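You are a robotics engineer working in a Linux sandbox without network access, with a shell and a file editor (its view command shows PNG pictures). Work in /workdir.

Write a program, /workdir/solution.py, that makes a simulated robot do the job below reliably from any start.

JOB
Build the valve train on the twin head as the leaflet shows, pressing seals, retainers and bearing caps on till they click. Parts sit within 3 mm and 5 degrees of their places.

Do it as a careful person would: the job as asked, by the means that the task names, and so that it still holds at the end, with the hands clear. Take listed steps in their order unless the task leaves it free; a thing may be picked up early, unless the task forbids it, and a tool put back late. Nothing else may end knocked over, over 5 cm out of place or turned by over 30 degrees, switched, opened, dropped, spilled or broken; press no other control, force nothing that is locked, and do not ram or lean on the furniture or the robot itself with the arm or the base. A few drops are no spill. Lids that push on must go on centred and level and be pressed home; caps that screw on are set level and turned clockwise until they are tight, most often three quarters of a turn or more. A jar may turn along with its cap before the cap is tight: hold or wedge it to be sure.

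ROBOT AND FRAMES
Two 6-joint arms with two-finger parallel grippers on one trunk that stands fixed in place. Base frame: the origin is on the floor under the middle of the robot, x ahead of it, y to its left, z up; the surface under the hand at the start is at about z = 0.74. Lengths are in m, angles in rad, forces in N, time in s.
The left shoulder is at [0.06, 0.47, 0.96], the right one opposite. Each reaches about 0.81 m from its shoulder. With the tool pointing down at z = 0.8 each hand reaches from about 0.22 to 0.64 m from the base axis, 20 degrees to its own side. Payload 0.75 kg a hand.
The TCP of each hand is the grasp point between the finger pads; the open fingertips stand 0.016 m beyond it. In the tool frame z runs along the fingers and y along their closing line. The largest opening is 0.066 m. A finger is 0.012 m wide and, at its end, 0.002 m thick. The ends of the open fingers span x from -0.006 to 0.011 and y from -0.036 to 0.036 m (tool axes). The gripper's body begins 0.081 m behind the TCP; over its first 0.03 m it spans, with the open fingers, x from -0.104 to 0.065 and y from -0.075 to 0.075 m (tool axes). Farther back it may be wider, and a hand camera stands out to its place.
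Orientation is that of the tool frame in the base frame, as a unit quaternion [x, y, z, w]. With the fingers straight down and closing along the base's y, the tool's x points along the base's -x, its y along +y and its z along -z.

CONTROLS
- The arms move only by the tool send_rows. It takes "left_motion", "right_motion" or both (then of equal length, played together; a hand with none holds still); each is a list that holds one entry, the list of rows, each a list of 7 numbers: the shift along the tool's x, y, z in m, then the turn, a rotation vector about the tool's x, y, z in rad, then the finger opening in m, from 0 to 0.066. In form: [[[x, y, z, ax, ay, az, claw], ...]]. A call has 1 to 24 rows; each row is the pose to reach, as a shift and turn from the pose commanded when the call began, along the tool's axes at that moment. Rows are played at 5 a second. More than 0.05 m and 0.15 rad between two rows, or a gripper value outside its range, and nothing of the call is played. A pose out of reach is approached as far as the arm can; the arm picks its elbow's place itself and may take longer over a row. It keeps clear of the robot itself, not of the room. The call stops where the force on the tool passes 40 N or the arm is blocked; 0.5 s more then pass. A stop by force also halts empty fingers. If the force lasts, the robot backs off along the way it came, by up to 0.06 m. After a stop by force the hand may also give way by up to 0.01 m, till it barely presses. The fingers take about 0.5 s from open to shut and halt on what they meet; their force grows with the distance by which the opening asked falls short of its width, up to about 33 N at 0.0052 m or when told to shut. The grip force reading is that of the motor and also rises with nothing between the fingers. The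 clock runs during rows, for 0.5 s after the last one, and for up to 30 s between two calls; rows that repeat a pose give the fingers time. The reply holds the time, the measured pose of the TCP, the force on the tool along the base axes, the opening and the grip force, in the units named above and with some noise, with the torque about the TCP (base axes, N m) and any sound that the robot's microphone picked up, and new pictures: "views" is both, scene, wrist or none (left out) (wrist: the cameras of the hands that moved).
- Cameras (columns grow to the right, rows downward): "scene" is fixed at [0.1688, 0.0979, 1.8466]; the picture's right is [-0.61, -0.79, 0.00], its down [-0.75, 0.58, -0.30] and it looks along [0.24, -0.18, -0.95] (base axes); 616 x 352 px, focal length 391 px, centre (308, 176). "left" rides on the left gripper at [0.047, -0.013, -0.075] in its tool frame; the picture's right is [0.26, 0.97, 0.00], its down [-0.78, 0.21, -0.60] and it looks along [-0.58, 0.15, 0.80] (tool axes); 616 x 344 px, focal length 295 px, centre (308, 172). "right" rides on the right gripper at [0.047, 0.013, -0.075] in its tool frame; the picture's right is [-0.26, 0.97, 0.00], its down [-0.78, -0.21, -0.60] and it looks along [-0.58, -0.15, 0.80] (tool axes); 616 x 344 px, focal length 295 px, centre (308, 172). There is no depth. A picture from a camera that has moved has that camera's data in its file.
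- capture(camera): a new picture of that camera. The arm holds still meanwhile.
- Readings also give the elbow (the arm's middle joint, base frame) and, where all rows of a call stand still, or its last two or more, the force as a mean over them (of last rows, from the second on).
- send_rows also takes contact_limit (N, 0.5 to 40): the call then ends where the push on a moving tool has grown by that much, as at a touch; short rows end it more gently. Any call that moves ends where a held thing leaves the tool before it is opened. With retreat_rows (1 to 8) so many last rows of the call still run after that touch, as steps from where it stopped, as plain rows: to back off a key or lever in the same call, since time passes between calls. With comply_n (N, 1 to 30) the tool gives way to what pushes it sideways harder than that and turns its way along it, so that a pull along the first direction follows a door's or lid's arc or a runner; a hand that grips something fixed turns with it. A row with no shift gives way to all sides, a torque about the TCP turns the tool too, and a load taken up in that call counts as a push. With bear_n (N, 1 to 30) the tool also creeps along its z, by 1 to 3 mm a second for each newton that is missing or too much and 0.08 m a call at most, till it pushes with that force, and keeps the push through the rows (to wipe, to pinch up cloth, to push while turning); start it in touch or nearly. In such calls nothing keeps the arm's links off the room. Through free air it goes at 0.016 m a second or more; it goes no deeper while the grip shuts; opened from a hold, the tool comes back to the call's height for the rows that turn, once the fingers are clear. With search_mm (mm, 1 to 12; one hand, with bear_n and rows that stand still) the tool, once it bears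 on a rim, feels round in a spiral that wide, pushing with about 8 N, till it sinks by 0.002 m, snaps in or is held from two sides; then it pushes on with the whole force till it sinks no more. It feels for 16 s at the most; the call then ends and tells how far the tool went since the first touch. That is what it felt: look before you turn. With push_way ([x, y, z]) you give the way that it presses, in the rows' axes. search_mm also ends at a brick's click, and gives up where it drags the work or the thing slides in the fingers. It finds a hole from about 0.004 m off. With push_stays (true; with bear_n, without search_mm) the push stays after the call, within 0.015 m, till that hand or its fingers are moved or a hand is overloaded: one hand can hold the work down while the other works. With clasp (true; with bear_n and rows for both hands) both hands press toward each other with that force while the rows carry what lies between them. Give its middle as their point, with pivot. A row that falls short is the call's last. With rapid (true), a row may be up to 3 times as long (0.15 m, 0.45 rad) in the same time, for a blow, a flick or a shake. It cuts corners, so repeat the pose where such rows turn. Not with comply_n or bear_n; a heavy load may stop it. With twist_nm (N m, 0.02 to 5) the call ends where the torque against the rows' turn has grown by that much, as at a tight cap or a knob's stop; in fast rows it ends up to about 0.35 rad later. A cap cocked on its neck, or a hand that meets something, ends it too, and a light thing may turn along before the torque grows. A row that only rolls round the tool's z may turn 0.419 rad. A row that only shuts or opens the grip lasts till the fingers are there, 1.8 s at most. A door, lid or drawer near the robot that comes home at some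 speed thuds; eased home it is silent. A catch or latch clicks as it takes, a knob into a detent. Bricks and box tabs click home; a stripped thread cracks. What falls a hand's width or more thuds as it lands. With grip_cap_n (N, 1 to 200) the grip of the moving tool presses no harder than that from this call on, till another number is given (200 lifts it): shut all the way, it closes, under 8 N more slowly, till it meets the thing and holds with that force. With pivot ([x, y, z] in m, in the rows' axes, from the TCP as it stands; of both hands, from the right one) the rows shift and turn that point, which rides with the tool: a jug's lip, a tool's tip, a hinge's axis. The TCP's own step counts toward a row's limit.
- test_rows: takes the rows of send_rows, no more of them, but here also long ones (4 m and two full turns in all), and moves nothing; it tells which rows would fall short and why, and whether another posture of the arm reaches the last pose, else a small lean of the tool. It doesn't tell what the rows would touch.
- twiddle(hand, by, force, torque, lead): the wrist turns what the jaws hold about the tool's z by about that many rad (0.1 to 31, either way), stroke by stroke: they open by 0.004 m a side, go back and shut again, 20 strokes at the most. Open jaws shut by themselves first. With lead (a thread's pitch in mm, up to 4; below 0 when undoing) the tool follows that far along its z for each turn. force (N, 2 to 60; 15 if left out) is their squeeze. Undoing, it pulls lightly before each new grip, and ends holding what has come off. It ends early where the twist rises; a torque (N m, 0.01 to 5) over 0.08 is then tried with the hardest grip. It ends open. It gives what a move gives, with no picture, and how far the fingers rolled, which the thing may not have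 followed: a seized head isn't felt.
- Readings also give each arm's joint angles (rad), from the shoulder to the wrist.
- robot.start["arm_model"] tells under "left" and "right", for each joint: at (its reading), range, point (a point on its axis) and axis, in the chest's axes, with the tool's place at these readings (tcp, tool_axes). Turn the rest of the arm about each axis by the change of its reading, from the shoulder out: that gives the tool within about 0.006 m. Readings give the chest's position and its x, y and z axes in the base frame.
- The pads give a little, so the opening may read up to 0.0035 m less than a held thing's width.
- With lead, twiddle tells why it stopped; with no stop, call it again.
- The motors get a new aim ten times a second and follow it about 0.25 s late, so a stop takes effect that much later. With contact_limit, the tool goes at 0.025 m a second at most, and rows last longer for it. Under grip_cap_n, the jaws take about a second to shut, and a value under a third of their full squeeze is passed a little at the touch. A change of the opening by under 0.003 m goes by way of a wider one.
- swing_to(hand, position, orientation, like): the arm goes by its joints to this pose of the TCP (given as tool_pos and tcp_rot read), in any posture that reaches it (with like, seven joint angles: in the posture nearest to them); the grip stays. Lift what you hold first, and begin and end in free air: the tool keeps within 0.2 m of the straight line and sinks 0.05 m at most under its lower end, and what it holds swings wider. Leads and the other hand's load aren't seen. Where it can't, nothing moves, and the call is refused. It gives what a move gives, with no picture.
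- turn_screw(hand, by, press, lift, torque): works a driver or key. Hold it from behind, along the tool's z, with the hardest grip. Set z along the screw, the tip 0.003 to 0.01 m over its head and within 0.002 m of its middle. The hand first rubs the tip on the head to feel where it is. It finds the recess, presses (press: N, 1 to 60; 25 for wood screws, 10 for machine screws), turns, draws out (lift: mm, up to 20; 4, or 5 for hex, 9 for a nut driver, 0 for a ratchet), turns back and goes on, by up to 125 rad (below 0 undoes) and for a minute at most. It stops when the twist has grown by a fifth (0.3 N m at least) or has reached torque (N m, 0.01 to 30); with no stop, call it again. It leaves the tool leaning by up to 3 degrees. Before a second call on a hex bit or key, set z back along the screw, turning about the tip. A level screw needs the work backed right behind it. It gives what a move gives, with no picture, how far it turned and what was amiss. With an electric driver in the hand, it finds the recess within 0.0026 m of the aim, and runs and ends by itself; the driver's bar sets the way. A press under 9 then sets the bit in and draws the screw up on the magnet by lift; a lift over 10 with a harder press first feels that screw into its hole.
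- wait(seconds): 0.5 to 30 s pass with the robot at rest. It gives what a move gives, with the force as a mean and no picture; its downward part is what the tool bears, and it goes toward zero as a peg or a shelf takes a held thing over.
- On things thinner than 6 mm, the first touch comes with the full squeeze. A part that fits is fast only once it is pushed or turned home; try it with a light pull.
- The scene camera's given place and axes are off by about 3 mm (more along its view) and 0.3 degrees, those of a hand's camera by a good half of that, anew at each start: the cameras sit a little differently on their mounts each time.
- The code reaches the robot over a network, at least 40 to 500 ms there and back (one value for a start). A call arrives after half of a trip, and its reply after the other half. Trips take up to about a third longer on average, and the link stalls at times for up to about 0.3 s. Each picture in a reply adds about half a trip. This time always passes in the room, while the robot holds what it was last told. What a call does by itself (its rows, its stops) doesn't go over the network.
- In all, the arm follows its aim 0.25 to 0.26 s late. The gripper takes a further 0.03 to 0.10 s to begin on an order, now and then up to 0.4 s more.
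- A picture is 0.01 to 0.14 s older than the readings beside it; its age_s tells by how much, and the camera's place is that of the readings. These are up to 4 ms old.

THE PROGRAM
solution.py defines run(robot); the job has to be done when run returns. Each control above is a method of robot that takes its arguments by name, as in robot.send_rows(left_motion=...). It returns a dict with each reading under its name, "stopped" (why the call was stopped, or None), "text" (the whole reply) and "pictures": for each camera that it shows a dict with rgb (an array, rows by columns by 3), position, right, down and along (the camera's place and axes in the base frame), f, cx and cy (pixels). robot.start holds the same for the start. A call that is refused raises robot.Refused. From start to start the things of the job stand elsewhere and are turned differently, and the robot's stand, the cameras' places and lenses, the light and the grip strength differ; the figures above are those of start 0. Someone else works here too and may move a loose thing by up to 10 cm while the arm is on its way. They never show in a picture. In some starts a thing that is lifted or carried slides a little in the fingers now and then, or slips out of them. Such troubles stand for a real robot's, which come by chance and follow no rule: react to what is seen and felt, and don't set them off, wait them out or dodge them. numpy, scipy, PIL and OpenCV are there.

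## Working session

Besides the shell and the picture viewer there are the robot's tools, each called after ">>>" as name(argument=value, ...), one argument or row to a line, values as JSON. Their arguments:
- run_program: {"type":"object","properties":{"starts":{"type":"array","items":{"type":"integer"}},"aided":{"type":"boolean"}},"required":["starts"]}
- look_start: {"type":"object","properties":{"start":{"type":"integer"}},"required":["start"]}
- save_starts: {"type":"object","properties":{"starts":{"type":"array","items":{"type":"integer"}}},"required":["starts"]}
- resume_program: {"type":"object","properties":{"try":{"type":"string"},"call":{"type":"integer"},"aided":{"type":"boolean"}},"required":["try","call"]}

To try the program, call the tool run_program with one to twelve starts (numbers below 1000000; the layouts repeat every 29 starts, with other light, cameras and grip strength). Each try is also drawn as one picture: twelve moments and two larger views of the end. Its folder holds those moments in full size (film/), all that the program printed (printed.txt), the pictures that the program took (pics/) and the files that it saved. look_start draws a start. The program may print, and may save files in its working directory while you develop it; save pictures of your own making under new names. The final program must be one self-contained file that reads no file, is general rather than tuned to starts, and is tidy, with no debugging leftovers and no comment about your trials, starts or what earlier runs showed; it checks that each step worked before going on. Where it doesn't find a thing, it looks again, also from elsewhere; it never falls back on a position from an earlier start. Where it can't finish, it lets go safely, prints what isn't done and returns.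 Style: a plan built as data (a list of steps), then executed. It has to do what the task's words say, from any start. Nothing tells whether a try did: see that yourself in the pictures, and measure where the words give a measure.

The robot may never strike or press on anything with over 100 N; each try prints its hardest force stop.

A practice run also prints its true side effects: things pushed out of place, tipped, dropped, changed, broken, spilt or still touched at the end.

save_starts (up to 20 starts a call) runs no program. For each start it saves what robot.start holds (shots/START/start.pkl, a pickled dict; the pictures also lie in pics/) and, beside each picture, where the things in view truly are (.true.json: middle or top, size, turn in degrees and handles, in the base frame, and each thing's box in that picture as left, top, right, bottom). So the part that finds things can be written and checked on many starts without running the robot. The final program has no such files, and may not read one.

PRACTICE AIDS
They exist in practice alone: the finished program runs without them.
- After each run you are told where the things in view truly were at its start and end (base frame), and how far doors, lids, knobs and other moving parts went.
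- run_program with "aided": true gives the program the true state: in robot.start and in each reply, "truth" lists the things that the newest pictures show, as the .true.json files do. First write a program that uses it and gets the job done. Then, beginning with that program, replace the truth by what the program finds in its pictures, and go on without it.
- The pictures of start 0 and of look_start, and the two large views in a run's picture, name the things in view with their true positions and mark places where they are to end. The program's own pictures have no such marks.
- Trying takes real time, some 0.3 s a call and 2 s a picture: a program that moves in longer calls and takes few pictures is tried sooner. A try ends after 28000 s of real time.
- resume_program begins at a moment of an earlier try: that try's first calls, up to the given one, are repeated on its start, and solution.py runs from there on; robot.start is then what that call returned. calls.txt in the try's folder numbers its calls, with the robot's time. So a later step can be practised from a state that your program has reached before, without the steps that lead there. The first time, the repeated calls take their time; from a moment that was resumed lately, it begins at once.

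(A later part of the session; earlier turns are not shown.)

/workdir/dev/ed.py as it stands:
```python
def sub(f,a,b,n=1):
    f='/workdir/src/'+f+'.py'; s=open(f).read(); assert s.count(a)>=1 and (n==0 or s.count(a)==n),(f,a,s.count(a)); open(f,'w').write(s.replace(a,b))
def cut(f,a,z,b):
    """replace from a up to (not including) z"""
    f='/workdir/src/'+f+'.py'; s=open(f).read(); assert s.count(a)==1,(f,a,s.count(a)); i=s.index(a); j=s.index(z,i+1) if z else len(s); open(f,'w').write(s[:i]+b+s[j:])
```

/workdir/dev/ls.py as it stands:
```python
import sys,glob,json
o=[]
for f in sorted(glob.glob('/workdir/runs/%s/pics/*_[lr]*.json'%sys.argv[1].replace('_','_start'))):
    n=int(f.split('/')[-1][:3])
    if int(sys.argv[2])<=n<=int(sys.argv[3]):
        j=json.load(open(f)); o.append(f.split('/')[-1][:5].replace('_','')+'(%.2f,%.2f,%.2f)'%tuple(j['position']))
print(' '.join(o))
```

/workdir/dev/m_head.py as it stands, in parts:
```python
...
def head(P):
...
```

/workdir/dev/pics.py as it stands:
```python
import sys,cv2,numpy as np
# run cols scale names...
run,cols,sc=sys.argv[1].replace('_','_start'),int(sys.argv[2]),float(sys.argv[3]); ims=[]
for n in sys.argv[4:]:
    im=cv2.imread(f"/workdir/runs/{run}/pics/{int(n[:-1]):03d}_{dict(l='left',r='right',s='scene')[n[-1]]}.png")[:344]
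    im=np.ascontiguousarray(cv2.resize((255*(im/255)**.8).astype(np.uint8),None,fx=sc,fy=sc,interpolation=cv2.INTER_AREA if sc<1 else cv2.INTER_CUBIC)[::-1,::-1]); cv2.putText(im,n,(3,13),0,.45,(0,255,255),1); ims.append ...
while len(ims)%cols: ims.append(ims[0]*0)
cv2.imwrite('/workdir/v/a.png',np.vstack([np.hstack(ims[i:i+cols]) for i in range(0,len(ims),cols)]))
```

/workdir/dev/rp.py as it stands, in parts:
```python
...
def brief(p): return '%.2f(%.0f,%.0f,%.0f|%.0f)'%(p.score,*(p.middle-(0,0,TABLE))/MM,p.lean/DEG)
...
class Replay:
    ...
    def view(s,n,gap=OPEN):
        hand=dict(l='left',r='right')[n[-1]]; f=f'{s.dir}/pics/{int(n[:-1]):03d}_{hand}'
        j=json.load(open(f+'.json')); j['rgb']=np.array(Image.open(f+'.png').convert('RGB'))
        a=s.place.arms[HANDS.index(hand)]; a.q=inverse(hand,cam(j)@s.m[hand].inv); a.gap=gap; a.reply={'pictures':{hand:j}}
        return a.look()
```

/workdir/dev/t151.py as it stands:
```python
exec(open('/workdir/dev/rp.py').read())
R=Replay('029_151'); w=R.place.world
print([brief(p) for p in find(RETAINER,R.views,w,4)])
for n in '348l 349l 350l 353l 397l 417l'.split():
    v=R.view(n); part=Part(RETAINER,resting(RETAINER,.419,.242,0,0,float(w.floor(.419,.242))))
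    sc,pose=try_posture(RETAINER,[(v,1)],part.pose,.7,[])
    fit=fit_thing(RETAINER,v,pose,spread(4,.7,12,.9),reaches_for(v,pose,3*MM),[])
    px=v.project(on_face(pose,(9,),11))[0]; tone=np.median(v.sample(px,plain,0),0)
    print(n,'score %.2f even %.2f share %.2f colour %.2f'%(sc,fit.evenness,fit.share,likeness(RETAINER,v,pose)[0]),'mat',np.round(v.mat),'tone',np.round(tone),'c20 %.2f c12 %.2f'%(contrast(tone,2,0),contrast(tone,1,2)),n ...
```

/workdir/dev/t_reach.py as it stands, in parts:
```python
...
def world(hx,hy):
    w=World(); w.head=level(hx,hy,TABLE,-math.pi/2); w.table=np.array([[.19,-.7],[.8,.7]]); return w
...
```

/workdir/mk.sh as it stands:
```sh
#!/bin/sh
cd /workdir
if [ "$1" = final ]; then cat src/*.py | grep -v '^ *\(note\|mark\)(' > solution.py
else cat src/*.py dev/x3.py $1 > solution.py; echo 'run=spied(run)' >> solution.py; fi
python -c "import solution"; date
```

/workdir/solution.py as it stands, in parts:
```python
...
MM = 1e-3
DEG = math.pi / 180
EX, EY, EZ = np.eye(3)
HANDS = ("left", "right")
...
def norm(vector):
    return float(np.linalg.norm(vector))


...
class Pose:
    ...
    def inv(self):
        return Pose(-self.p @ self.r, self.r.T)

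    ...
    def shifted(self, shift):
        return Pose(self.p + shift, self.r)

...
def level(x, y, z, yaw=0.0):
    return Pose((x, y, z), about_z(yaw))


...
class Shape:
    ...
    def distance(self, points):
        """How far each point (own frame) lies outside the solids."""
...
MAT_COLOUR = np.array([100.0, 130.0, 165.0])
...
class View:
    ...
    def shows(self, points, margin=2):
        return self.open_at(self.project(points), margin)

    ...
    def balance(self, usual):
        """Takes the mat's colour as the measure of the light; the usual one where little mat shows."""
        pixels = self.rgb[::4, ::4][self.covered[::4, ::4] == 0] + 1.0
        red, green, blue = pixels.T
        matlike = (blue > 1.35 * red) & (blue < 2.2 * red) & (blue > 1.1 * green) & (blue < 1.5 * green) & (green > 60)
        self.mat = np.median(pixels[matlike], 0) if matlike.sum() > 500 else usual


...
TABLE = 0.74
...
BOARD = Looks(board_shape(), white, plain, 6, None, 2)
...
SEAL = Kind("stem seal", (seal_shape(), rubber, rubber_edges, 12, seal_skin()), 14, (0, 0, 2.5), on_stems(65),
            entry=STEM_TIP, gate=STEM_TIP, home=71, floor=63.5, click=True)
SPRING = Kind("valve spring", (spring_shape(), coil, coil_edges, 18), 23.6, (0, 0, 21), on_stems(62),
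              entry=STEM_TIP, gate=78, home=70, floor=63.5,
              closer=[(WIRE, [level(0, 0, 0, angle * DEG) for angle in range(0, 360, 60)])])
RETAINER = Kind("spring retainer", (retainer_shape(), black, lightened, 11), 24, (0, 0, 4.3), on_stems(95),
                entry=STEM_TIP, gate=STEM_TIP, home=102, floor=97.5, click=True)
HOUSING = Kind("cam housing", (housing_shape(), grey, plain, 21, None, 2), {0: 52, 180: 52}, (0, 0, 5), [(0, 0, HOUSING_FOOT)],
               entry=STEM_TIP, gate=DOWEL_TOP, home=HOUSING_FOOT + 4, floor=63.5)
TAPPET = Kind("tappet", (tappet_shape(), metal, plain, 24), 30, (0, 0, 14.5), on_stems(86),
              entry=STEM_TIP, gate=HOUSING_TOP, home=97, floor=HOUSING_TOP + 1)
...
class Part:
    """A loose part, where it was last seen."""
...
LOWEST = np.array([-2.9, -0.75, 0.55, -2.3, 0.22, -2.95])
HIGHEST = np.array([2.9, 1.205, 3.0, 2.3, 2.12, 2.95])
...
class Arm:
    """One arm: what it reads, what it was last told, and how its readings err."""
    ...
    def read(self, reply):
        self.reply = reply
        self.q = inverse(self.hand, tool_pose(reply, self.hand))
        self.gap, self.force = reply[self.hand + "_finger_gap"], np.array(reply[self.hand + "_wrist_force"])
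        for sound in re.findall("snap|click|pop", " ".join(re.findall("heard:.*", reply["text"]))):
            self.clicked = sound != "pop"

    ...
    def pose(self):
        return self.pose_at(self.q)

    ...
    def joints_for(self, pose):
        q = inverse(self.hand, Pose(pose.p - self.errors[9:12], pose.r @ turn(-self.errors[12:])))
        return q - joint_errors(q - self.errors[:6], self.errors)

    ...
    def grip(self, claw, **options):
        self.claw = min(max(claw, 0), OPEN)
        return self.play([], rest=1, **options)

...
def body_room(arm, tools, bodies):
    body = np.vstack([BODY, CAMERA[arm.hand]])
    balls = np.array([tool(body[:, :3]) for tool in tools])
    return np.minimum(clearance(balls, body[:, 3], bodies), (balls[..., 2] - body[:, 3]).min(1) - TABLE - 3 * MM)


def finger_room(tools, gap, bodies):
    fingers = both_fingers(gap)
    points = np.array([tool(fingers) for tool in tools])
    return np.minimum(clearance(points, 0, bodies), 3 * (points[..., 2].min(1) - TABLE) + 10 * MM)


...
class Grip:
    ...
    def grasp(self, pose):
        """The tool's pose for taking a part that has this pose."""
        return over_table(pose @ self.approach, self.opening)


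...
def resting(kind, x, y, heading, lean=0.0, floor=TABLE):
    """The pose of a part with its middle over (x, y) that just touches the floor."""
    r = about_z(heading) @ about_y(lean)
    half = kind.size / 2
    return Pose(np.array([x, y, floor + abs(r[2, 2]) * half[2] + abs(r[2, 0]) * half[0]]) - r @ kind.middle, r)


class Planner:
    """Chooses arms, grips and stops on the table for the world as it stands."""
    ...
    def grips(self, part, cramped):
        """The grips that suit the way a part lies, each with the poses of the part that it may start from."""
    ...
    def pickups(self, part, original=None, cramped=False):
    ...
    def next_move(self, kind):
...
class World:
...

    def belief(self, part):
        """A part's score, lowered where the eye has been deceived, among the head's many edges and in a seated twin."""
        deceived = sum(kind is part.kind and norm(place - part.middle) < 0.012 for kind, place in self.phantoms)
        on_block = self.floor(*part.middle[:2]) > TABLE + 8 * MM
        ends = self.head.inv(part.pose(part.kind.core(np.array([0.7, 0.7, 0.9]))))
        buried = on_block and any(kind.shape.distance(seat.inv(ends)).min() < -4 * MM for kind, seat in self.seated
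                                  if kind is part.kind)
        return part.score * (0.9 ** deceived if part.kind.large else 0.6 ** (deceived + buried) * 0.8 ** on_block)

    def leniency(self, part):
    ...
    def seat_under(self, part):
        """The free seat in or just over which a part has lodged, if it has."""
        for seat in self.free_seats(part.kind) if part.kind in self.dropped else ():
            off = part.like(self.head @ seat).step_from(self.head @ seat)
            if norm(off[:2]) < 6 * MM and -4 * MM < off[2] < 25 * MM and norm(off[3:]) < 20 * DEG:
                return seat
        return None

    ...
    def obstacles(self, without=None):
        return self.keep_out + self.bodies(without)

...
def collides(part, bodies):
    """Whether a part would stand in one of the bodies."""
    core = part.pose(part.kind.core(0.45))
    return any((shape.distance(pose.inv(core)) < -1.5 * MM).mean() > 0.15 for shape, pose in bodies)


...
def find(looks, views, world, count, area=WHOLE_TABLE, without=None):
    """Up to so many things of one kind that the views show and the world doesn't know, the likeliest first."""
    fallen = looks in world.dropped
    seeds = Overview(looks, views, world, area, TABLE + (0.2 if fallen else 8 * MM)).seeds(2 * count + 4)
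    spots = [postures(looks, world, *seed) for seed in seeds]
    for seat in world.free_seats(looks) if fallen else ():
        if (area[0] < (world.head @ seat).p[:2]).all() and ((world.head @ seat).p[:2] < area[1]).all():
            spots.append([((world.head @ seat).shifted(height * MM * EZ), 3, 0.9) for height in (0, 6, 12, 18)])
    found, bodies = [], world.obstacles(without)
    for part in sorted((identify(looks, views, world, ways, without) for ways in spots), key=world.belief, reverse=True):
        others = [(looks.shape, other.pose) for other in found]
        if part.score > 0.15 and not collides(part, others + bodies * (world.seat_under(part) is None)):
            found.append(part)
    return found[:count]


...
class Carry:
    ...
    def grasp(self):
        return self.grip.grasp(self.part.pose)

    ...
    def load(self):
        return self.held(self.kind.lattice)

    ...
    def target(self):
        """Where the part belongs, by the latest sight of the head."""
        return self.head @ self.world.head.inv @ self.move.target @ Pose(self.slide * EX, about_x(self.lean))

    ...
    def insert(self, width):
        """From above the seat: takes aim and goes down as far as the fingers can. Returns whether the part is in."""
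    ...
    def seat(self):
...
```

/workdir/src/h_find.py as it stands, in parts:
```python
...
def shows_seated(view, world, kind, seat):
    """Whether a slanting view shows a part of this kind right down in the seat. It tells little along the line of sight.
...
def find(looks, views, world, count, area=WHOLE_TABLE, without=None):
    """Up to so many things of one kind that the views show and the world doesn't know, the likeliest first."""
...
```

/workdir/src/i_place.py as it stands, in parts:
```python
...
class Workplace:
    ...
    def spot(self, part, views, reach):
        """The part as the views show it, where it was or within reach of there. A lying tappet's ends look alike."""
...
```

```bash
cd /workdir; export OMP_NUM_THREADS=1; python - <<'E'
exec(open('/workdir/dev/ed.py').read())
sub('b_edges','''        """Takes the mat's colour as the measure of the light; the usual one where little mat shows."""
        pixels = self.rgb[::4, ::4][self.covered[::4, ::4] == 0] + 1.0
        red, green, blue = pixels.T
        matlike = (blue > 1.35 * red) & (blue < 2.2 * red) & (blue > 1.1 * green) & (blue < 1.5 * green) & (green > 60)
''','''        """Takes the mat's colour, known by its usual hue, as the measure of the light; the usual one if little mat shows."""
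        pixels = self.rgb[::4, ::4][self.covered[::4, ::4] == 0] + 1.0
        red, green, blue = (pixels * MAT_COLOUR / usual).T
        matlike = (blue > 1.35 * red) & (blue < 2.2 * red) & (blue > 1.1 * green) & (blue < 1.5 * green) & (pixels[:, 1] > 60)
''')
sub('g_world','''    def belief(self, part):
        """A part's score, lowered where the eye has been deceived, among the head's many edges and in a seated twin."""
''','''    def belief(self, part):
        """A part's score, lowered where the eye has been deceived, among the head's many edges and in a seated twin.

        One that would stand just as its twin does is that twin.
        """
''')
sub('g_world','''        buried = on_block and any(kind.shape.distance(seat.inv(ends)).min() < -4 * MM for kind, seat in self.seated
                                  if kind is part.kind)
        return part.score * (0.9 ** deceived if part.kind.large else 0.6 ** (deceived + buried) * 0.8 ** on_block)
''','''        twins = [self.head @ seat for kind, seat in self.seated
                 if on_block and kind is part.kind and kind.shape.distance(seat.inv(ends)).min() < -4 * MM]
        if abs(part.pose.r[2, 2]) > 0.9 and any(norm((twin(part.kind.middle) - part.middle)[:2]) < 12 * MM for twin in twins):
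            return 0
        return part.score * (0.9 ** deceived if part.kind.large else 0.6 ** (deceived + bool(twins)) * 0.8 ** on_block)
''')
sub('h_find','''        if part.score > 0.15 and not collides(part, others + bodies * (world.seat_under(part) is None)):
''','''        if part.score > 0.15 and world.belief(part) and not collides(part, others + bodies * (world.seat_under(part) is None)):
''')
E
./mk.sh; python dev/t151.py; cat > dev/t161.py <<'E'
import sys,time,pickle; sys.path.insert(0,'/workdir')
from solution import *
class R: start=pickle.load(open('/workdir/shots/161/start.pkl','rb'))
arms=[Arm(R,h) for h in HANDS]
w=World(); w.head=level(.425,.10,TABLE,-math.pi/2); w.table=np.array([[.19,-.7],[.8,.7]])
w.fixtures=[(BOARD.shape,level(.395,.40,TABLE,-math.pi/2))]
w.seated=[(k,s) for k in (SEAL,SPRING,RETAINER,HOUSING) for s in k.seats]+[(TAPPET,s) for s in TAPPET.seats[:3]]
print(BOARD.size, LOWEST,HIGHEST)
for hd in (0,180,20,200,45,90,270):
    part=Part(TAPPET,resting(TAPPET,.217,.411,hd*DEG,math.pi/2)); w.parts=[part]; P=Planner(arms,w)
    pk=P.pickups(part); pc=P.pickups(part,cramped=True)
    m=P.next_move(TAPPET)
    print(hd,len(pk),len(pc),[(round(p.grip.tilt/DEG),round(p.cost,1)) for p in pk],m and (m.cost,m.target.p))
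    if hd==0:
        bodies=w.obstacles(without=part)
        for g,poses in P.grips(part,False):
            t=g.grasp(poses[0]); a=arms[0]
            print('  ',round(g.tilt/DEG),np.round(a.joints_for(t),2),np.round(a.joints_for(t.shifted(.05*EZ)),2),np.round(finger_room([t],g.opening,bodies)/MM),np.round(body_room(a,[t],bodies)/MM))
E
python dev/t161.py
```

```text
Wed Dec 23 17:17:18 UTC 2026
board ['0.86(395,299,3|0)'] [89.2066583259105]
['0.84(417,240,11|0)', '0.78(561,415,5|0)', '0.71(653,466,5|0)', '0.71(280,-147,5|0)']
348l score 0.81 even 0.88 share 0.91 colour 0.86 mat [ 73. 108. 150.] tone [67. 75. 83.] c20 0.09 c12 -0.04 [0.419 0.241 0.744]
349l score 0.83 even 0.86 share 0.91 colour 0.93 mat [ 76. 113. 158.] tone [73. 83. 92.] c20 0.10 c12 -0.04 [0.419 0.241 0.746]
350l score 0.81 even 0.86 share 0.90 colour 0.94 mat [ 76. 113. 158.] tone [45. 51. 59.] c20 0.12 c12 -0.06 [0.417 0.24  0.745]
353l score 0.86 even 0.89 share 0.94 colour 0.94 mat [ 76. 113. 157.] tone [64. 73. 80.] c20 0.10 c12 -0.05 [0.419 0.241 0.746]
397l score 0.83 even 0.87 share 0.90 colour 0.91 mat [ 68. 103. 145.] tone [62. 71. 80.] c20 0.11 c12 -0.05 [0.419 0.242 0.745]
417l score 0.83 even 0.91 share 0.94 colour 0.83 mat [ 73. 107. 149.] tone [75. 87. 97.] c20 0.11 c12 -0.05 [0.418 0.239 0.745]
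[0.25  0.27  0.006] [-2.9  -0.75  0.55 -2.3   0.22 -2.95] [2.9   1.205 3.    2.3   2.12  2.95 ]
0 5 35 [(48, np.float64(0.1)), (55, np.float64(0.1)), (63, np.float64(0.1)), (78, np.float64(1.7)), (-86, np.float64(3.5))] (np.float64(3.2511912344361216), array([ 0.325 , -0.075 ,  0.7394]))
   48 [-0.19  0.53  2.23 -0.14  1.11 -0.08] [-0.19  0.37  2.24 -0.13  1.26 -0.1 ] [18.] [19.]
   55 [-0.2   0.45  2.31 -0.14  0.99 -0.09] [-0.2   0.28  2.32 -0.13  1.15 -0.11] [21.] [41.]
   63 [-0.23  0.34  2.44 -0.14  0.83 -0.11] [-0.23  0.15  2.43 -0.12  1.02 -0.14] [30.] [35.]
   78 [-0.28  0.18  2.62 -0.11  0.55 -0.18] [-0.28 -0.04  2.6  -0.08  0.79 -0.22] [27.] [11.]
   94 [-0.38  0.06  2.81  0.13  0.21 -0.51] [-0.38 -0.23  2.78  0.05  0.53 -0.43] [8.] [-4.]
   108 [-0.56  0.06  2.97  2.32  0.22 -2.86] [-0.56 -0.35  2.93  0.52  0.33 -1.03] [-8.] [-21.]
   122 [-0.89  0.3   3.08  2.47  0.73  2.86] [-0.89 -0.33  3.07  1.51  0.43 -2.31] [-20.] [-42.]
   130 [-1.19  0.57  3.09  2.34  0.99  2.56] [-1.19 -0.15  3.13  1.74  0.65 -2.88] [-26.] [-55.]
   137 [-1.5   0.78  3.06  2.16  1.06  2.31] [-1.5   0.13  3.14  1.76  0.84  2.97] [-30.] [-56.]
   -132 [-1.36  0.69  3.08  2.27  1.03 -0.74] [-1.36 -0.01  3.14  1.77  0.73  0.01] [-29.] [-75.]
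   -125 [-1.07  0.46  3.09  2.43  0.87 -0.47] [-1.07 -0.24  3.11  1.66  0.53  0.49] [-25.] [-56.]
   -117 [-0.8   0.22  3.06  2.5   0.58 -0.18] [-0.8  -0.36  3.04  1.25  0.35  1.17] [-19.] [-36.]
   -102 [-0.49  0.04  2.92  1.66  0.1   0.99] [-0.49 -0.32  2.89  0.25  0.4   2.42] [-4.] [-3.]
   -86 [-0.34  0.1   2.74 -0.06  0.37  2.86] [-0.34 -0.16  2.71 -0.04  0.66  2.83] [14.] [23.]
   -72 [-0.26  0.22  2.57 -0.13  0.66  3.  ] [-0.26  0.01  2.55 -0.1   0.88  2.96] [38.] [60.]
   -58 [-0.22  0.38  2.4  -0.14  0.92  3.04] [-0.22  0.19  2.4  -0.13  1.1   3.01] [32.] [55.]
   -50 [-0.19  0.48  2.27 -0.14  1.08  3.06] [-0.19  0.32  2.28 -0.13  1.23  3.04] [23.] [42.]
   -43 [-0.18  0.57  2.19 -0.14  1.2   3.07] [-0.18  0.41  2.21 -0.14  1.34  3.05] [20.] [26.]
180 5 35 [(94, np.float64(3.5)), (-132, np.float64(0.1)), (-125, np.float64(0.1)), (-117, np.float64(0.1)), (-102, np.float64(1.7))] (np.float64(21.221362414081344), array([0.58470701, 0.32636373, 0.755     ]))
20 5 40 [(48, np.float64(0.1)), (55, np.float64(0.1)), (63, np.float64(0.2)), (78, np.float64(1.1)), (-72, np.float64(2.2))] (np.float64(3.3032141965017567), array([ 0.325 , -0.075 ,  0.7394]))
200 5 39 [(108, np.float64(2.2)), (-132, np.float64(0.1)), (-125, np.float64(0.1)), (-117, np.float64(0.2)), (-102, np.float64(1.1))] (np.float64(21.332210167793853), array([0.58470701, 0.32636373, 0.755     ]))
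45 5 35 [(48, np.float64(0.2)), (55, np.float64(0.2)), (63, np.float64(1.1)), (-58, np.float64(2.5)), (-50, np.float64(2.1))] (np.float64(3.3689025773725505), array([ 0.325 , -0.075 ,  0.7394]))
90 0 0 [] None
270 0 0 [] None
```

```bash
cd /workdir; export OMP_NUM_THREADS=1; cat runs/029_start161/printed.txt; ls runs/029_start161; python dev/ls.py 029_161 400 700 | tail -120 | cut -c1-110
```

```text
Done: press the four stem seals on, green side up, till they click
Done: set the four valve springs over the stems
Done: press the four spring retainers on till they click
Done: set the cam housing on its dowels
tappet: the fingers met something on their way down
tappet: it has slipped out of the fingers
tappet: the fingers did not close on it
tappet: it is not where it was seen
Done: put the four tappets in, closed side up
Done: lay the camshaft in, its sprocket at the label's end
Done: press the two bearing caps on till they click
calls.txt
film
film.png
pics
printed.txt
solution.py
403l(0.26,0.13,1.10) 404l(0.29,0.19,0.94) 405l(0.28,0.18,0.86) 410l(0.41,0.15,0.96) 411l(0.41,0.15,0.94) 416l(
```

```bash
cd /workdir; export OMP_NUM_THREADS=1; python dev/ls.py 029_161 400 700 | fold -w 200
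```

```text
403l(0.26,0.13,1.10) 404l(0.29,0.19,0.94) 405l(0.28,0.18,0.86) 410l(0.41,0.15,0.96) 411l(0.41,0.15,0.94) 416l(0.41,0.15,0.93) 426l(0.29,0.18,1.02) 427l(0.56,0.30,0.89) 428l(0.58,0.29,0.85) 433l(0.37,0
.11,0.96) 434l(0.37,0.11,0.95) 447l(0.29,0.16,1.00) 448l(0.41,0.56,0.90) 449l(0.42,0.56,0.86) 454l(0.38,0.15,0.97) 455l(0.38,0.15,0.96) 470l(0.30,0.20,1.00) 471l(0.43,0.41,0.91) 472l(0.45,0.40,0.86) 4
77l(0.39,0.20,0.97) 478l(0.39,0.20,0.96) 487l(0.30,0.24,1.00) 488l(0.29,0.39,0.90) 490l(0.27,0.39,0.85) 500l(0.15,0.38,0.98) 501l(0.29,0.45,0.88) 502l(0.27,0.43,0.83) 510l(0.15,0.38,0.99) 511l(0.26,0.
35,0.99) 513l(0.15,0.39,0.99) 515l(0.46,0.31,1.04) 515r(0.46,-0.32,1.04) 516l(0.47,0.39,1.03) 516r(0.47,-0.40,1.03) 517l(0.42,0.60,1.04) 517r(0.41,-0.60,1.04) 518l(0.55,0.48,1.09) 518r(0.54,-0.48,1.09
) 519l(0.22,0.60,1.04) 519r(0.21,-0.60,1.03) 520l(0.22,0.47,1.09) 520r(0.22,-0.47,1.09) 521l(0.21,0.29,1.09) 521r(0.21,-0.30,1.08) 522l(0.34,0.31,1.05) 522r(0.34,-0.32,1.05) 523l(0.45,0.27,1.05) 523r(
0.45,-0.28,1.05) 524l(0.43,0.27,1.06) 524r(0.42,-0.27,1.06) 525l(0.49,0.27,1.06) 525r(0.48,-0.28,1.06) 527l(0.29,0.12,0.99) 530r(0.45,-0.11,1.00) 532l(0.50,0.16,0.99) 533l(0.38,0.22,1.09) 536l(0.46,0.
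13,1.09) 538l(0.37,0.20,1.09) 540r(0.33,-0.12,0.99) 541r(0.44,-0.14,0.99) 543r(0.39,-0.07,0.99) 546l(0.42,0.09,1.07) 548r(0.26,-0.06,0.99) 550l(0.44,0.09,1.07) 551l(0.43,0.12,1.08) 553l(0.44,0.01,1.08
) 554l(0.31,0.12,1.06) 555l(0.40,0.14,1.09) 558l(0.44,0.03,1.09) 560l(0.43,0.14,1.09) 561l(0.40,0.18,1.10) 563l(0.44,0.07,1.10) 564l(0.38,0.17,1.10) 565l(0.38,0.17,1.02) 566l(0.38,0.16,0.97) 574l(0.40
,0.18,1.09) 576l(0.44,0.07,1.10) 577l(0.38,0.17,1.10) 578l(0.38,0.20,1.09) 580l(0.46,0.12,1.09) 581l(0.40,0.11,1.09) 582l(0.40,0.14,1.09) 585r(0.40,-0.15,0.89) 586r(0.39,-0.11,0.99) 588r(0.45,-0.02,0.
99) 589r(0.29,-0.07,0.96) 591l(0.47,0.32,1.04) 591r(0.48,-0.32,1.04) 592l(0.47,0.40,1.03) 592r(0.47,-0.40,1.03) 593l(0.45,0.59,1.04) 593r(0.45,-0.60,1.04) 594l(0.57,0.48,1.09) 594r(0.57,-0.49,1.08) 59
5l(0.25,0.59,1.04) 595r(0.25,-0.59,1.04) 596l(0.24,0.47,1.09) 596r(0.23,-0.47,1.09) 597l(0.25,0.29,1.08) 597r(0.25,-0.29,1.09) 598l(0.39,0.32,1.05) 598r(0.39,-0.33,1.05) 599l(0.51,0.27,1.05) 599r(0.50
,-0.28,1.05) 600l(0.47,0.25,1.06) 600r(0.47,-0.26,1.06) 601l(0.53,0.25,1.06) 601r(0.53,-0.25,1.06) 604l(0.39,0.18,1.09) 606l(0.46,0.09,1.09) 608l(0.41,0.19,1.09) 609l(0.41,0.15,1.09) 611l(0.45,0.04,1.
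09) 614l(0.43,0.16,1.09) 615l(0.40,0.14,1.09) 617l(0.44,0.03,1.09) 619l(0.43,0.14,1.09) 620l(0.37,0.11,1.01) 621l(0.38,0.11,0.95) 628l(0.40,0.08,0.97) 629l(0.40,0.08,0.97) 641l(0.29,0.12,1.00) 644r(0.
35,-0.19,1.11) 645r(0.37,-0.22,0.97) 646r(0.37,-0.23,0.89) 652r(0.33,0.13,0.91) 659l(0.27,0.11,1.10) 661l(0.35,0.12,1.10) 662l(0.30,0.17,0.95) 663l(0.30,0.16,0.87) 670l(0.47,0.05,0.97) 671l(0.46,0.05,
0.94) 690l(0.44,0.05,0.95) 697l(0.29,0.18,1.03) 699r(0.48,-0.12,0.89) 700r(0.49,-0.11,0.84)
```

```bash
cd /workdir; export OMP_NUM_THREADS=1; python dev/pics.py 029_161 3 0.8 488l 490l 500l 501l 502l 510l 511l 513l 520l; cat > dev/t161b.py <<'E'
exec(open('/workdir/dev/rp.py').read())
R=Replay('029_161'); w=R.place.world; w.dropped={TAPPET}
w.seated=[(k,s) for k in (SEAL,SPRING,RETAINER,HOUSING) for s in k.seats]+[(TAPPET,s) for s in sorted(TAPPET.seats,key=lambda s:(w.head@s).p[1])[:3]]
V=[R.view(n) for n in R.files if 515<=int(n[:3])<=525]
w.parts=ps=find(TAPPET,V,w,4)
for p in ps: print(brief(p),'%.2f'%w.belief(p),np.round(p.pose.r[:,2],2),len(Planner(R.place.arms,w).pickups(p)),len(Planner(R.place.arms,w).pickups(p,cramped=True)))
E
python dev/t161b.py
```

```text
board ['0.91(390,402,2|1)'] [90.24192769110084]
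0.78(421,165,96|2) 0.62 [-0.02 -0.02  1.  ] 0 0
0.48(421,176,116|11) 0.38 [ 0.04 -0.19  0.98] 11 90
0.29(373,-92,14|9) 0.29 [0.13 0.1  0.99] 13 124
0.24(382,-117,15|86) 0.24 [-0.98  0.2   0.07] 0 8
```

View /workdir/v/a.png

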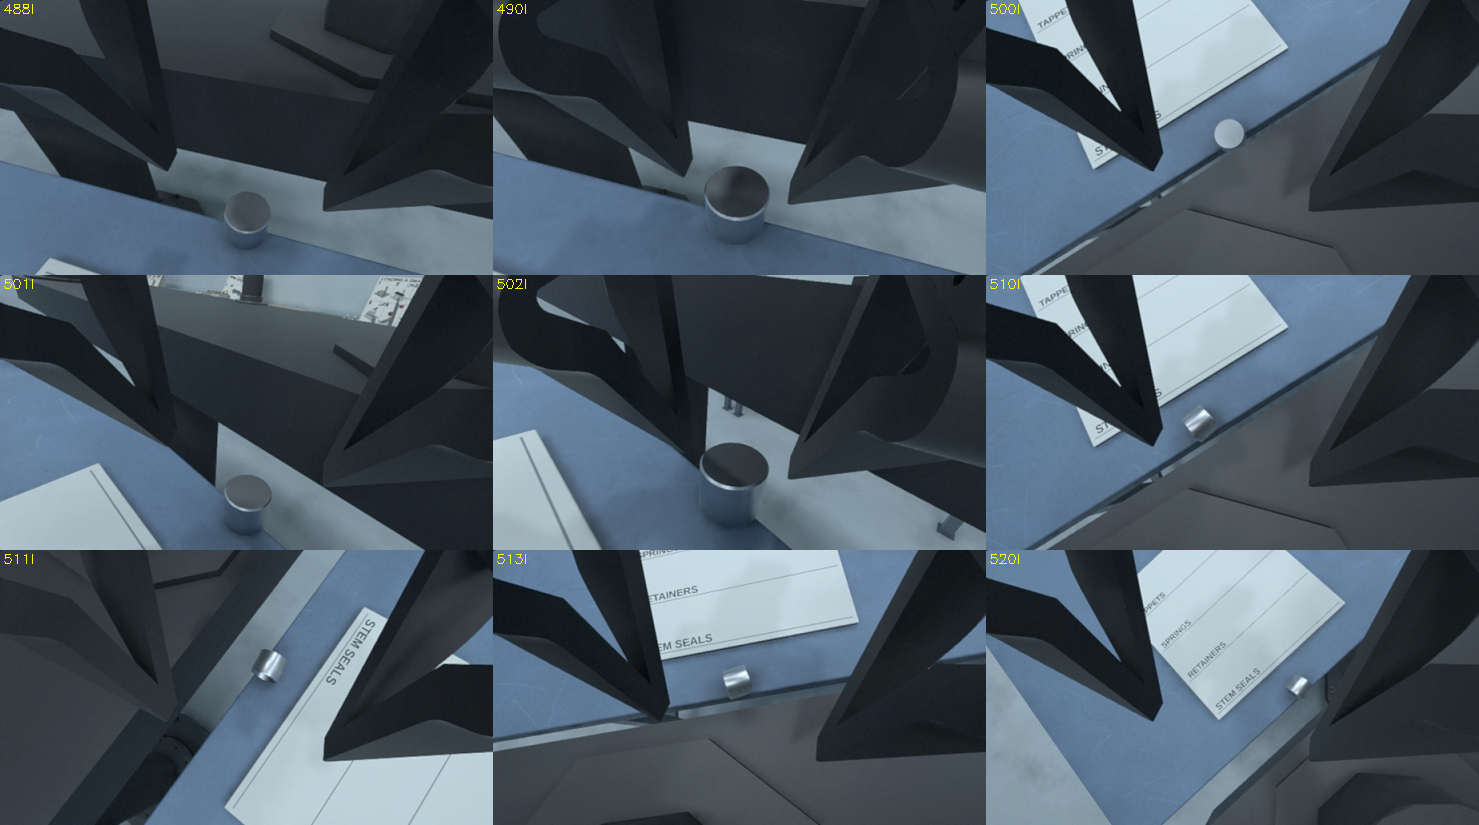

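```bash
cd /workdir; export OMP_NUM_THREADS=1; cat > dev/t161b.py <<'E'
exec(open('/workdir/dev/rp.py').read())
R=Replay('029_161'); w=R.place.world; w.dropped={TAPPET}
seats=sorted(TAPPET.seats,key=lambda s:(w.head@s).p[1]); print([np.round((w.head@s).p,3) for s in seats])
base=[(k,s) for k in (SEAL,SPRING,RETAINER,HOUSING) for s in k.seats]
V=[R.view(n) for n in R.files if 515<=int(n[:3])<=525]
w.seated=base
print([shows_seated(R.view('533l'),w,TAPPET,s) for s in seats])
for free in (0,):
    w.seated=base+[(TAPPET,s) for i,s in enumerate(seats) if i!=free]
    w.parts=ps=find(TAPPET,V,w,4)
    for p in ps: print(free,brief(p),'%.2f'%w.belief(p),np.round(p.pose.r[:,2],2))
    for ns in (['533l'],['533l','536l'],['536l','538l'],['546l','550l'],['551l','553l'],['555l','558l'],['560l','561l'],['561l','563l'],['563l','564l'],['561l','563l','564l']):
        part=Part(TAPPET,w.head@seats[3]); w.parts=[part]
        s=R.place.spot(part,[R.view(n) for n in ns],.13); print(ns,brief(s),'%.2f'%w.belief(s))
E
python dev/t161b.py 2>&1 | grep -v '^spot\|^confirm\|^head'
```

```text
board ['0.91(390,402,2|1)'] [90.24192769110084]
[array([0.421, 0.039, 0.826]), array([0.421, 0.081, 0.826]), array([0.421, 0.123, 0.826]), array([0.421, 0.165, 0.826])]
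[False, np.True_, np.True_, np.True_]
0 0.29(373,-92,14|9) 0.29 [0.13 0.1  0.99]
0 0.24(382,-117,15|86) 0.24 [-0.98  0.2   0.07]
0 0.19(261,-37,15|94) 0.19 [ 0.99  0.11 -0.07]
0 0.18(221,413,15|96) 0.18 [ 0.98  0.15 -0.11]
['533l'] 0.60(418,56,113|179) 0.48
['533l', '536l'] 0.41(421,42,104|2) 0.33
['536l', '538l'] 0.38(417,54,113|179) 0.30
['546l', '550l'] 0.81(421,82,117|0) 0.65
['551l', '553l'] 0.70(422,85,121|4) 0.56
['555l', '558l'] 0.49(389,274,15|95) 0.49
['560l', '561l'] 0.72(422,124,117|0) 0.58
['561l', '563l'] 0.45(447,45,77|93) 0.36
['563l', '564l'] 0.34(430,200,129|94) 0.27
['561l', '563l', '564l'] 0.47(431,196,126|91) 0.38
```

```bash
cd /workdir; export OMP_NUM_THREADS=1; python - <<'E'
exec(open('/workdir/dev/ed.py').read())
sub('g_world','''        One that would stand just as its twin does is that twin.
''','''        What seems to stand right over a seated twin is that twin.
''')
sub('g_world','''        twins = [self.head @ seat for kind, seat in self.seated
                 if on_block and kind is part.kind and kind.shape.distance(seat.inv(ends)).min() < -4 * MM]
        if abs(part.pose.r[2, 2]) > 0.9 and any(norm((twin(part.kind.middle) - part.middle)[:2]) < 12 * MM for twin in twins):
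            return 0
        return part.score * (0.9 ** deceived if part.kind.large else 0.6 ** (deceived + bool(twins)) * 0.8 ** on_block)
''','''        twins = [seat for kind, seat in self.seated if on_block and kind is part.kind]
        if abs(part.pose.r[2, 2]) > 0.9 and any(norm(((self.head @ seat).p - part.middle)[:2]) < 12 * MM for seat in twins):
            return 0
        buried = any(part.kind.shape.distance(seat.inv(ends)).min() < -4 * MM for seat in twins)
        return part.score * (0.9 ** deceived if part.kind.large else 0.6 ** (deceived + buried) * 0.8 ** on_block)
''')
E
./mk.sh; python dev/t161b.py 2>&1 | grep -v '^spot\|^confirm\|^head'; grep -n "^CAP\|^TAPPET\|^SPRING\|^SEAL\|^RETAINER\|self.middle" -A3 src/c_things.py | head -70
```

```text
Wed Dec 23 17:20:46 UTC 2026
board ['0.91(390,402,2|1)'] [90.24192769110084]
[array([0.421, 0.039, 0.826]), array([0.421, 0.081, 0.826]), array([0.421, 0.123, 0.826]), array([0.421, 0.165, 0.826])]
[False, np.True_, np.True_, np.True_]
0 0.29(373,-92,14|9) 0.29 [0.13 0.1  0.99]
0 0.24(382,-117,15|86) 0.24 [-0.98  0.2   0.07]
0 0.19(261,-37,15|94) 0.19 [ 0.99  0.11 -0.07]
0 0.18(221,413,15|96) 0.18 [ 0.98  0.15 -0.11]
['533l'] 0.60(418,56,113|179) 0.48
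['533l', '536l'] 0.41(421,42,104|2) 0.33
['536l', '538l'] 0.38(417,54,113|179) 0.30
['546l', '550l'] 0.33(388,248,23|100) 0.33
['551l', '553l'] 0.41(437,292,17|24) 0.41
['555l', '558l'] 0.49(389,274,15|95) 0.49
['560l', '561l'] 0.55(422,48,112|179) 0.44
['561l', '563l'] 0.45(447,45,77|93) 0.36
['563l', '564l'] 0.34(430,200,129|94) 0.27
['561l', '563l', '564l'] 0.47(431,196,126|91) 0.38
205:        self.middle, self.size = (low + high) / 2, high - low
206-        self.large = self.size.max() > 0.1
207:        self.end_for_end = Pose(2 * self.middle, about_y(math.pi))
208-        self.corners = np.array(list(itertools.product(*zip(low, high))))
209-        counts = 3 + (self.size // 0.03).astype(int) * self.large
210-        self.lattice = np.array(list(itertools.product(*map(np.linspace, low, high, counts))))
--
214:        return self.middle + share * (self.lattice - self.middle)
215-
216-
217-class Kind(Looks):
--
247:SEAL = Kind("stem seal", (seal_shape(), rubber, rubber_edges, 12, seal_skin()), 14, (0, 0, 2.5), on_stems(65),
248-            entry=STEM_TIP, gate=STEM_TIP, home=71, floor=63.5, click=True)
249:SPRING = Kind("valve spring", (spring_shape(), coil, coil_edges, 18), 23.6, (0, 0, 21), on_stems(62),
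250-              entry=STEM_TIP, gate=78, home=70, floor=63.5,
251-              closer=[(WIRE, [level(0, 0, 0, angle * DEG) for angle in range(0, 360, 60)])])
252:RETAINER = Kind("spring retainer", (retainer_shape(), black, lightened, 11), 24, (0, 0, 4.3), on_stems(95),
253-                entry=STEM_TIP, gate=STEM_TIP, home=102, floor=97.5, click=True)
254-HOUSING = Kind("cam housing", (housing_shape(), grey, plain, 21, None, 2), {0: 52, 180: 52}, (0, 0, 5), [(0, 0, HOUSING_FOOT)],
255-               entry=STEM_TIP, gate=DOWEL_TOP, home=HOUSING_FOOT + 4, floor=63.5)
256:TAPPET = Kind("tappet", (tappet_shape(), metal, plain, 24), 30, (0, 0, 14.5), on_stems(86),
257-              entry=STEM_TIP, gate=HOUSING_TOP, home=97, floor=HOUSING_TOP + 1)
258-CAMSHAFT = Kind("camshaft", (camshaft_shape(), black, lightened, 0, camshaft_skin(), 1), {0: 16, 180: 16}, (1, 0, -4.5),
259-                [(0, 0, AXLE)], entry=AXLE + 14, gate=AXLE + 12, home=AXLE + 6, floor=111,
--
263:CAP = Kind("bearing cap", (cap_shape(), metal, plain, 18, None, 2), {0: 52, 90: 20, 180: 52, 270: 20}, (0, 0, 5),
264-           [(end * 98.2, 0, AXLE) for end in (1, -1)],
265-           entry=AXLE + 8, gate=AXLE + 6.3, home=AXLE + 4.5, floor=AXLE, click=True)
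266-
```

```bash
cd /workdir; export OMP_NUM_THREADS=1; cat runs/029_start158/printed.txt; grep -n -i "stop" runs/029_start158/calls.txt | head; sed -n 1,3p runs/029_start158/calls.txt | cut -c1-300; cat dev/stops.py
```

```text
stem seal: the arm was stopped on its way
stem seal: it has gone from under the fingers
Done: press the four stem seals on, green side up, till they click
Done: set the four valve springs over the stems
Done: press the four spring retainers on till they click
Done: set the cam housing on its dowels
Done: put the four tappets in, closed side up
camshaft: it has slipped out of the fingers
camshaft: it has slipped out of the fingers
Done: lay the camshaft in, its sprocket at the label's end
Done: press the two bearing caps on till they click
1 0.9 s swing_to
2 1.8 s swing_to
3 4.5 s send_rows
exec(open('/workdir/dev/mk_view.py').read())
for run in sorted(sum([glob.glob(f'/workdir/runs/{a}_*') for a in sys.argv[1:]],[])):
    run=run.split('/')[-1]; L=getlog(run)
    for n in range(1,len(L)):
        nm,kw,r=L[n]
        if r.get('stopped') and ('force' in r['stopped'] or 'blocked' in r['stopped']):
            hand='left' if 'left hand' in r['stopped'] else 'right'; r0=L[n-1][2]
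            q0,q1=[inverse(hand,tool_pose(x,hand)) for x in (r0,r)]; P=tool_pose(r,hand)
            out=UPPER_ARM*math.sin(q1[1]+ELBOW_OFFSET)+FOREARM*math.sin(q1[1]+q1[2])
            print(run[:3]+'_'+run[9:],n,nm[:4],hand[0],'out %.2f r %.2f'%(out,norm((P.p-SHOULDERS[hand])[:2])),'gap %.0f'%(r[hand+'_finger_gap']/MM),(P.p/MM).round(0),'q',q0[1:3].round(2),'dq',(q1-q0)[:5].round(2),r['stopped'][11:17],re.findall('blocked|\d+ N',r['stopped'])[0])
```

```bash
cd /workdir; export OMP_NUM_THREADS=1; python dev/ls.py 029_158 10 130 | fold -w 200; sed -n 25,110p runs/029_start158/calls.txt | awk '{printf "%s:%s%s ", $1,$2,substr($4,1,2)}' | fold -w 200; ls shots/158; python - <<'E'
import json,glob
j=json.load(open(glob.glob('/workdir/shots/158/pics/*scene*.true.json')[0]))
L=j if isinstance(j,list) else j.get('things',j)
for t in L: print(str(t)[:130])
E
```

```text
011l(0.24,0.44,1.09) 011r(0.24,-0.44,1.09) 012l(0.24,0.27,1.09) 012r(0.24,-0.26,1.09) 013l(0.37,0.30,1.06) 013r(0.38,-0.29,1.05) 015l(0.49,0.25,1.05) 015r(0.49,-0.25,1.06) 016l(0.45,0.23,1.06) 016r(0.
45,-0.23,1.06) 017l(0.51,0.23,1.06) 017r(0.51,-0.23,1.06) 021r(0.49,-0.08,0.89) 023r(0.51,-0.07,0.84) 032r(0.49,-0.08,0.92) 035r(0.48,-0.08,0.87) 045r(0.57,-0.19,0.82) 046r(0.61,-0.13,0.88) 048r(0.60,
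-0.11,0.84) 055r(0.34,-0.04,0.89) 064l(0.54,0.32,0.89) 065l(0.55,0.32,0.84) 072l(0.43,0.08,0.95) 073l(0.43,0.08,0.94) 091l(0.55,0.23,0.88) 092l(0.56,0.22,0.83) 098l(0.42,0.05,0.94) 099l(0.42,0.05,0.94
) 120r(0.36,-0.06,0.89) 121r(0.36,-0.04,0.84) 125r(0.37,-0.05,0.98) 127r(0.30,0.00,0.89) 128r(0.31,0.02,0.84)
25:82.7sw 26:84.4se 27:86.1se 28:87.8se 29:88.7se 30:89.8se 31:91.9se 32:98.2sw 33:102.9se 34:112.3se 35:114.4se 36:115.6se 37:116.8se 38:118.2se 39:119.5se 40:122.0se 41:126.8se 42:128.3se 43:129.6se
 44:130.5se 45:131.8se 46:133.5se 47:140.5se 48:143.2se 49:144.9se 50:146.1se 51:147.3se 52:148.6se 53:149.9se 54:151.6se 55:154.9se 56:156.6se 57:158.0se 58:159.3se 59:160.6se 60:161.9se 61:163.2se 6
2:164.4se 63:165.7se 64:167.0se 65:168.3se 66:169.6se 67:170.9se 68:172.0se 69:173.3se 70:174.7se 71:180.3se 72:181.8se 73:183.0se 74:184.3se 75:185.5se 76:187.2se 77:190.2se 78:191.6se 79:193.1se 80:
194.4se 81:195.7se 82:197.0se 83:198.2se 84:199.6se 85:200.8se 86:202.1se 87:203.4se 88:204.7se 89:205.9se 90:207.2se 91:208.5se 92:209.4se 93:210.8se 94:212.3se 95:219.5se 96:224.1se 97:225.9se 98:22
7.1se 99:228.6se 100:229.8se 101:232.4se 102:238.6se 103:240.4se 104:241.6se 105:242.8se 106:244.1se 107:245.8se 108:248.5se 109:250.1se 110:251.5se pics
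start.pkl
{'name': 'blue valve spring', 'centre': [0.339, 0.373, 0.764], 'size': [0.024, 0.024, 0.036], 'yaw': 85.0, 'tilt': 0, 'foot_top_z'
{'name': 'bucket tappet', 'centre': [0.477, 0.402, 0.758], 'size': [0.03, 0.03, 0.024], 'yaw': 12.0, 'tilt': 0, 'foot_top_z': [0.7
{'name': 'blue valve spring', 'centre': [0.462, 0.149, 0.758], 'size': [0.024, 0.024, 0.036], 'yaw': 0.0, 'tilt': 65, 'foot_top_z'
{'name': 'bucket tappet', 'centre': [0.623, 0.128, 0.752], 'size': [0.03, 0.03, 0.024], 'yaw': -166.0, 'tilt': 0, 'foot_top_z': [0
{'name': 'blue valve spring', 'centre': [0.355, -0.083, 0.758], 'size': [0.024, 0.024, 0.036], 'yaw': -33.0, 'tilt': 0, 'foot_top_
{'name': 'bucket tappet', 'centre': [0.324, 0.47, 0.752], 'size': [0.03, 0.03, 0.024], 'yaw': 10.0, 'tilt': 0, 'foot_top_z': [0.74
{'name': 'blue valve spring', 'centre': [0.434, 0.336, 0.764], 'size': [0.024, 0.024, 0.036], 'yaw': -42.0, 'tilt': 0, 'foot_top_z
{'name': 'bucket tappet', 'centre': [0.557, 0.271, 0.758], 'size': [0.03, 0.03, 0.024], 'yaw': 75.0, 'tilt': 0, 'foot_top_z': [0.7
{'name': 'cam housing', 'centre': [0.328, -0.265, 0.764], 'size': [0.222, 0.052, 0.048], 'yaw': 79.0, 'tilt': 0, 'foot_top_z': [0.
{'name': 'camshaft', 'centre': [0.475, -0.281, 0.77], 'size': [0.234, 0.042, 0.042], 'yaw': -116.0, 'tilt': 4, 'foot_top_z': [0.74
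{'name': 'stem seal', 'centre': [0.608, 0.323, 0.746], 'size': [0.014, 0.014, 0.013], 'yaw': 28.0, 'tilt': 0, 'foot_top_z': [0.74,
{'name': 'spring retainer', 'centre': [0.523, 0.19, 0.751], 'size': [0.024, 0.024, 0.011], 'yaw': 11.0, 'tilt': 0, 'foot_top_z': [
{'name': 'stem seal', 'centre': [0.627, 0.2, 0.746], 'size': [0.014, 0.014, 0.013], 'yaw': 28.0, 'tilt': 0, 'foot_top_z': [0.74, 0
{'name': 'spring retainer', 'centre': [0.596, 0.459, 0.745], 'size': [0.024, 0.024, 0.011], 'yaw': -26.0, 'tilt': 0, 'foot_top_z':
{'name': 'stem seal', 'centre': [0.562, -0.047, 0.746], 'size': [0.014, 0.014, 0.013], 'yaw': -113.0, 'tilt': 0, 'foot_top_z': [0.
{'name': 'spring retainer', 'centre': [0.321, 0.009, 0.745], 'size': [0.024, 0.024, 0.011], 'yaw': -45.0, 'tilt': 0, 'foot_top_z':
```

```bash
cd /workdir; export OMP_NUM_THREADS=1; python dev/pics.py 029_158 3 0.8 021r 023r 032r 035r 045r 046r 048r 055r 017r; sed -n 17,48p runs/029_start158/calls.txt | awk '{printf "%s:%s%s ", $1,$2,substr($4,1,2)}'; sed -n 95,150p src/d_arm.py; sed -n 175,235p src/d_arm.py
```

```text
17:71.9se 18:73.2se 19:74.5se 20:75.8se 21:77.0se 22:79.5se 23:80.8se 24:81.8se 25:82.7sw 26:84.4se 27:86.1se 28:87.8se 29:88.7se 30:89.8se 31:91.9se 32:98.2sw 33:102.9se 34:112.3se 35:114.4se 36:115.6se 37:116.8se 38:118.2se 39:119.5se 40:122.0se 41:126.8se 42:128.3se 43:129.6se 44:130.5se 45:131.8se 46:133.5se 47:140.5se 48:143.2se         q = inverse(self.hand, Pose(pose.p - self.errors[9:12], pose.r @ turn(-self.errors[12:])))
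        return q - joint_errors(q - self.errors[:6], self.errors)

    def miss(self, goal, point):
        """How far a point of the tool is from where the goal has it."""
        return goal(point) - self.pose(point)

    def anchor(self):
        """In free air: gives the arm an aim that is known exactly, after the robot chose one of its own."""
        if self.adrift:
            aim = self.q + dead_band(self.q).mean(0)
            pose = forward(self.hand, aim)
            with suppress(self.robot.Refused):
                self.played(aim, self.robot.swing_to(
                    hand=self.hand, position=pose.p.tolist(), orientation=Rotation.from_matrix(pose.r).as_quat().tolist(),
                    like=list(self.reply[self.hand + "_joint angles"])))
                self.adrift = bool(self.reply["stopped"])

    def aims_for(self, path, careful=False):
        """The aims that lead the joints along the path. careful: takes up the friction slowly, as it is now."""
        aims, last, play = [], self.q, self.aim - self.q
        for q in path:
            low, high = dead_band(q)
            if careful:
                low, high = np.minimum(low, play), np.maximum(high, play)
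            play = np.clip(play + (high - low) * (q - last) / TAKE_UP * (0.4 if careful else 1), low, high)
            aims.append(q + play)
            last = q
        return aims

    def paced(self, aims):
        """The aims, with more of them between those that lie too far apart for one row."""
        done, ahead = [self.aim], list(aims)
        while ahead:
            step = forward(self.hand, ahead[0]).step_from(forward(self.hand, done[-1]))
            if norm(step[:3]) > 0.049 or norm(step[3:]) > 0.147:
                ahead.insert(0, (done[-1] + ahead[0]) / 2)
            else:
                done.append(ahead.pop(0))
        return done[1:] or done

    def rows_for(self, aims):
        back = forward(self.hand, self.aim).inv
        steps = [back @ forward(self.hand, aim) for aim in aims]
        return [[[*step.p.tolist(), *turn_of(step.r).tolist(), float(self.claw)] for step in steps]]

    def played(self, aim, reply, own_way=False):
        """Books a call's outcome. Where the robot chose its own way, its aim is guessed from the readings."""
        self.read(reply)
        if reply["stopped"]:
            self.aim, self.adrift = self.q, True
        elif own_way or "out of reach" in reply["text"]:
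            self.aim, self.adrift = self.q + dead_band(self.q)[1], True
        else:
            self.aim = aim

        start = self.pose
        way = goal.step_from(start)
        count = math.ceil(max(norm(way[:3]) / step, norm(way[3:]) / 0.1, 0.1))
        return [self.joints_for(start.nudged(way * (i + 1) / count)) for i in range(count)]

    def sweep(self, start, end):
        """Joint angles evenly from start to end, as few as the rows allow."""
        places = [forward(self.hand, start + (end - start) * i / 6) for i in range(7)]
        steps = [b.step_from(a) for a, b in zip(places, places[1:])]
        count = math.ceil(6 * max(max(norm(s[:3]) / 0.042, norm(s[3:]) / 0.13, 0.01) for s in steps))
        return [start + (end - start) * (i + 1) / count for i in range(count)]

    def steer(self, goal, point, slack=SLACK):
        """One careful step of a point of the tool toward the goal. The shoulder, which has much friction, only sinks."""
        miss = (goal @ Pose(point)).step_from(self.pose @ Pose(point)) * (0.8, 0.8, 1, 0.8, 0.8, 0.8)
        levers = jacobian(self.hand, self.q, point) / slack[:, None]
        for shoulder in (0.01, 1e-5):
            ease = np.diag(1 / np.array([0.01, shoulder, 0.01, 0.006, 0.012, 0.015]))
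            step = np.linalg.lstsq(np.vstack([levers, ease]), np.r_[miss / slack, np.zeros(6)], rcond=None)[0]
            if step[1] > 0:
                break
        return self.play(self.aims_for([self.q + step], careful=True), rest=2)

    def settle(self, goal, point):
        """Steers a point of the tool down to the goal. Returns how far it stays above."""
        for _ in range(4):
            miss = self.miss(goal, point)
            if norm(miss[:2]) > 1.3 * MM or miss[2] < -1 * MM:
                self.steer(goal, point)
        return -self.miss(goal, point)[2]

    def push(self, point, depth):
        """Aims so much deeper that a point of the tool presses harder straight down."""
        lever = -jacobian(self.hand, self.q, point)[2]
        return self.play([self.aim + lever * depth / (lever @ lever)])

    def ease(self):
        """Takes back what the arm presses with, without moving it."""
        return self.play([self.q + dead_band(self.q).mean(0)])


def play_together(aims, rest=0, look=False, **options):
    """Plays each arm's aims in the same calls. Returns why they stopped, if they did."""
    ahead = {arm: arm.paced(way) for arm, way in aims.items()}
    ahead = {arm: way + way[-1:] * rest for arm, way in ahead.items()}
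    robot = next(iter(aims)).robot
    while any(ahead.values()):
        ahead = {arm: arm.paced(way) for arm, way in ahead.items()}
        count = min(max(map(len, ahead.values())), 24)
        chunks = {arm: (way + way[-1:] * count)[:count] for arm, way in ahead.items()}
        ahead = {arm: way[count:] for arm, way in ahead.items()}
        rows = {arm.hand + "_motion": arm.rows_for(chunk) for arm, chunk in chunks.items()}
        try:
            reply = robot.send_rows(**rows, **options, **({"views": "wrist"} if look and not any(ahead.values()) else {}))
        except robot.Refused as refusal:
            raise Mishap(f"a move was refused ({refusal})") from refusal
        for arm, chunk in chunks.items():
            arm.played(chunk[-1], reply, "bear_n" in options)
        if reply["stopped"] or "robot's body" in reply["text"]:
            return reply["stopped"] or "the robot is in the way"
    return None
```

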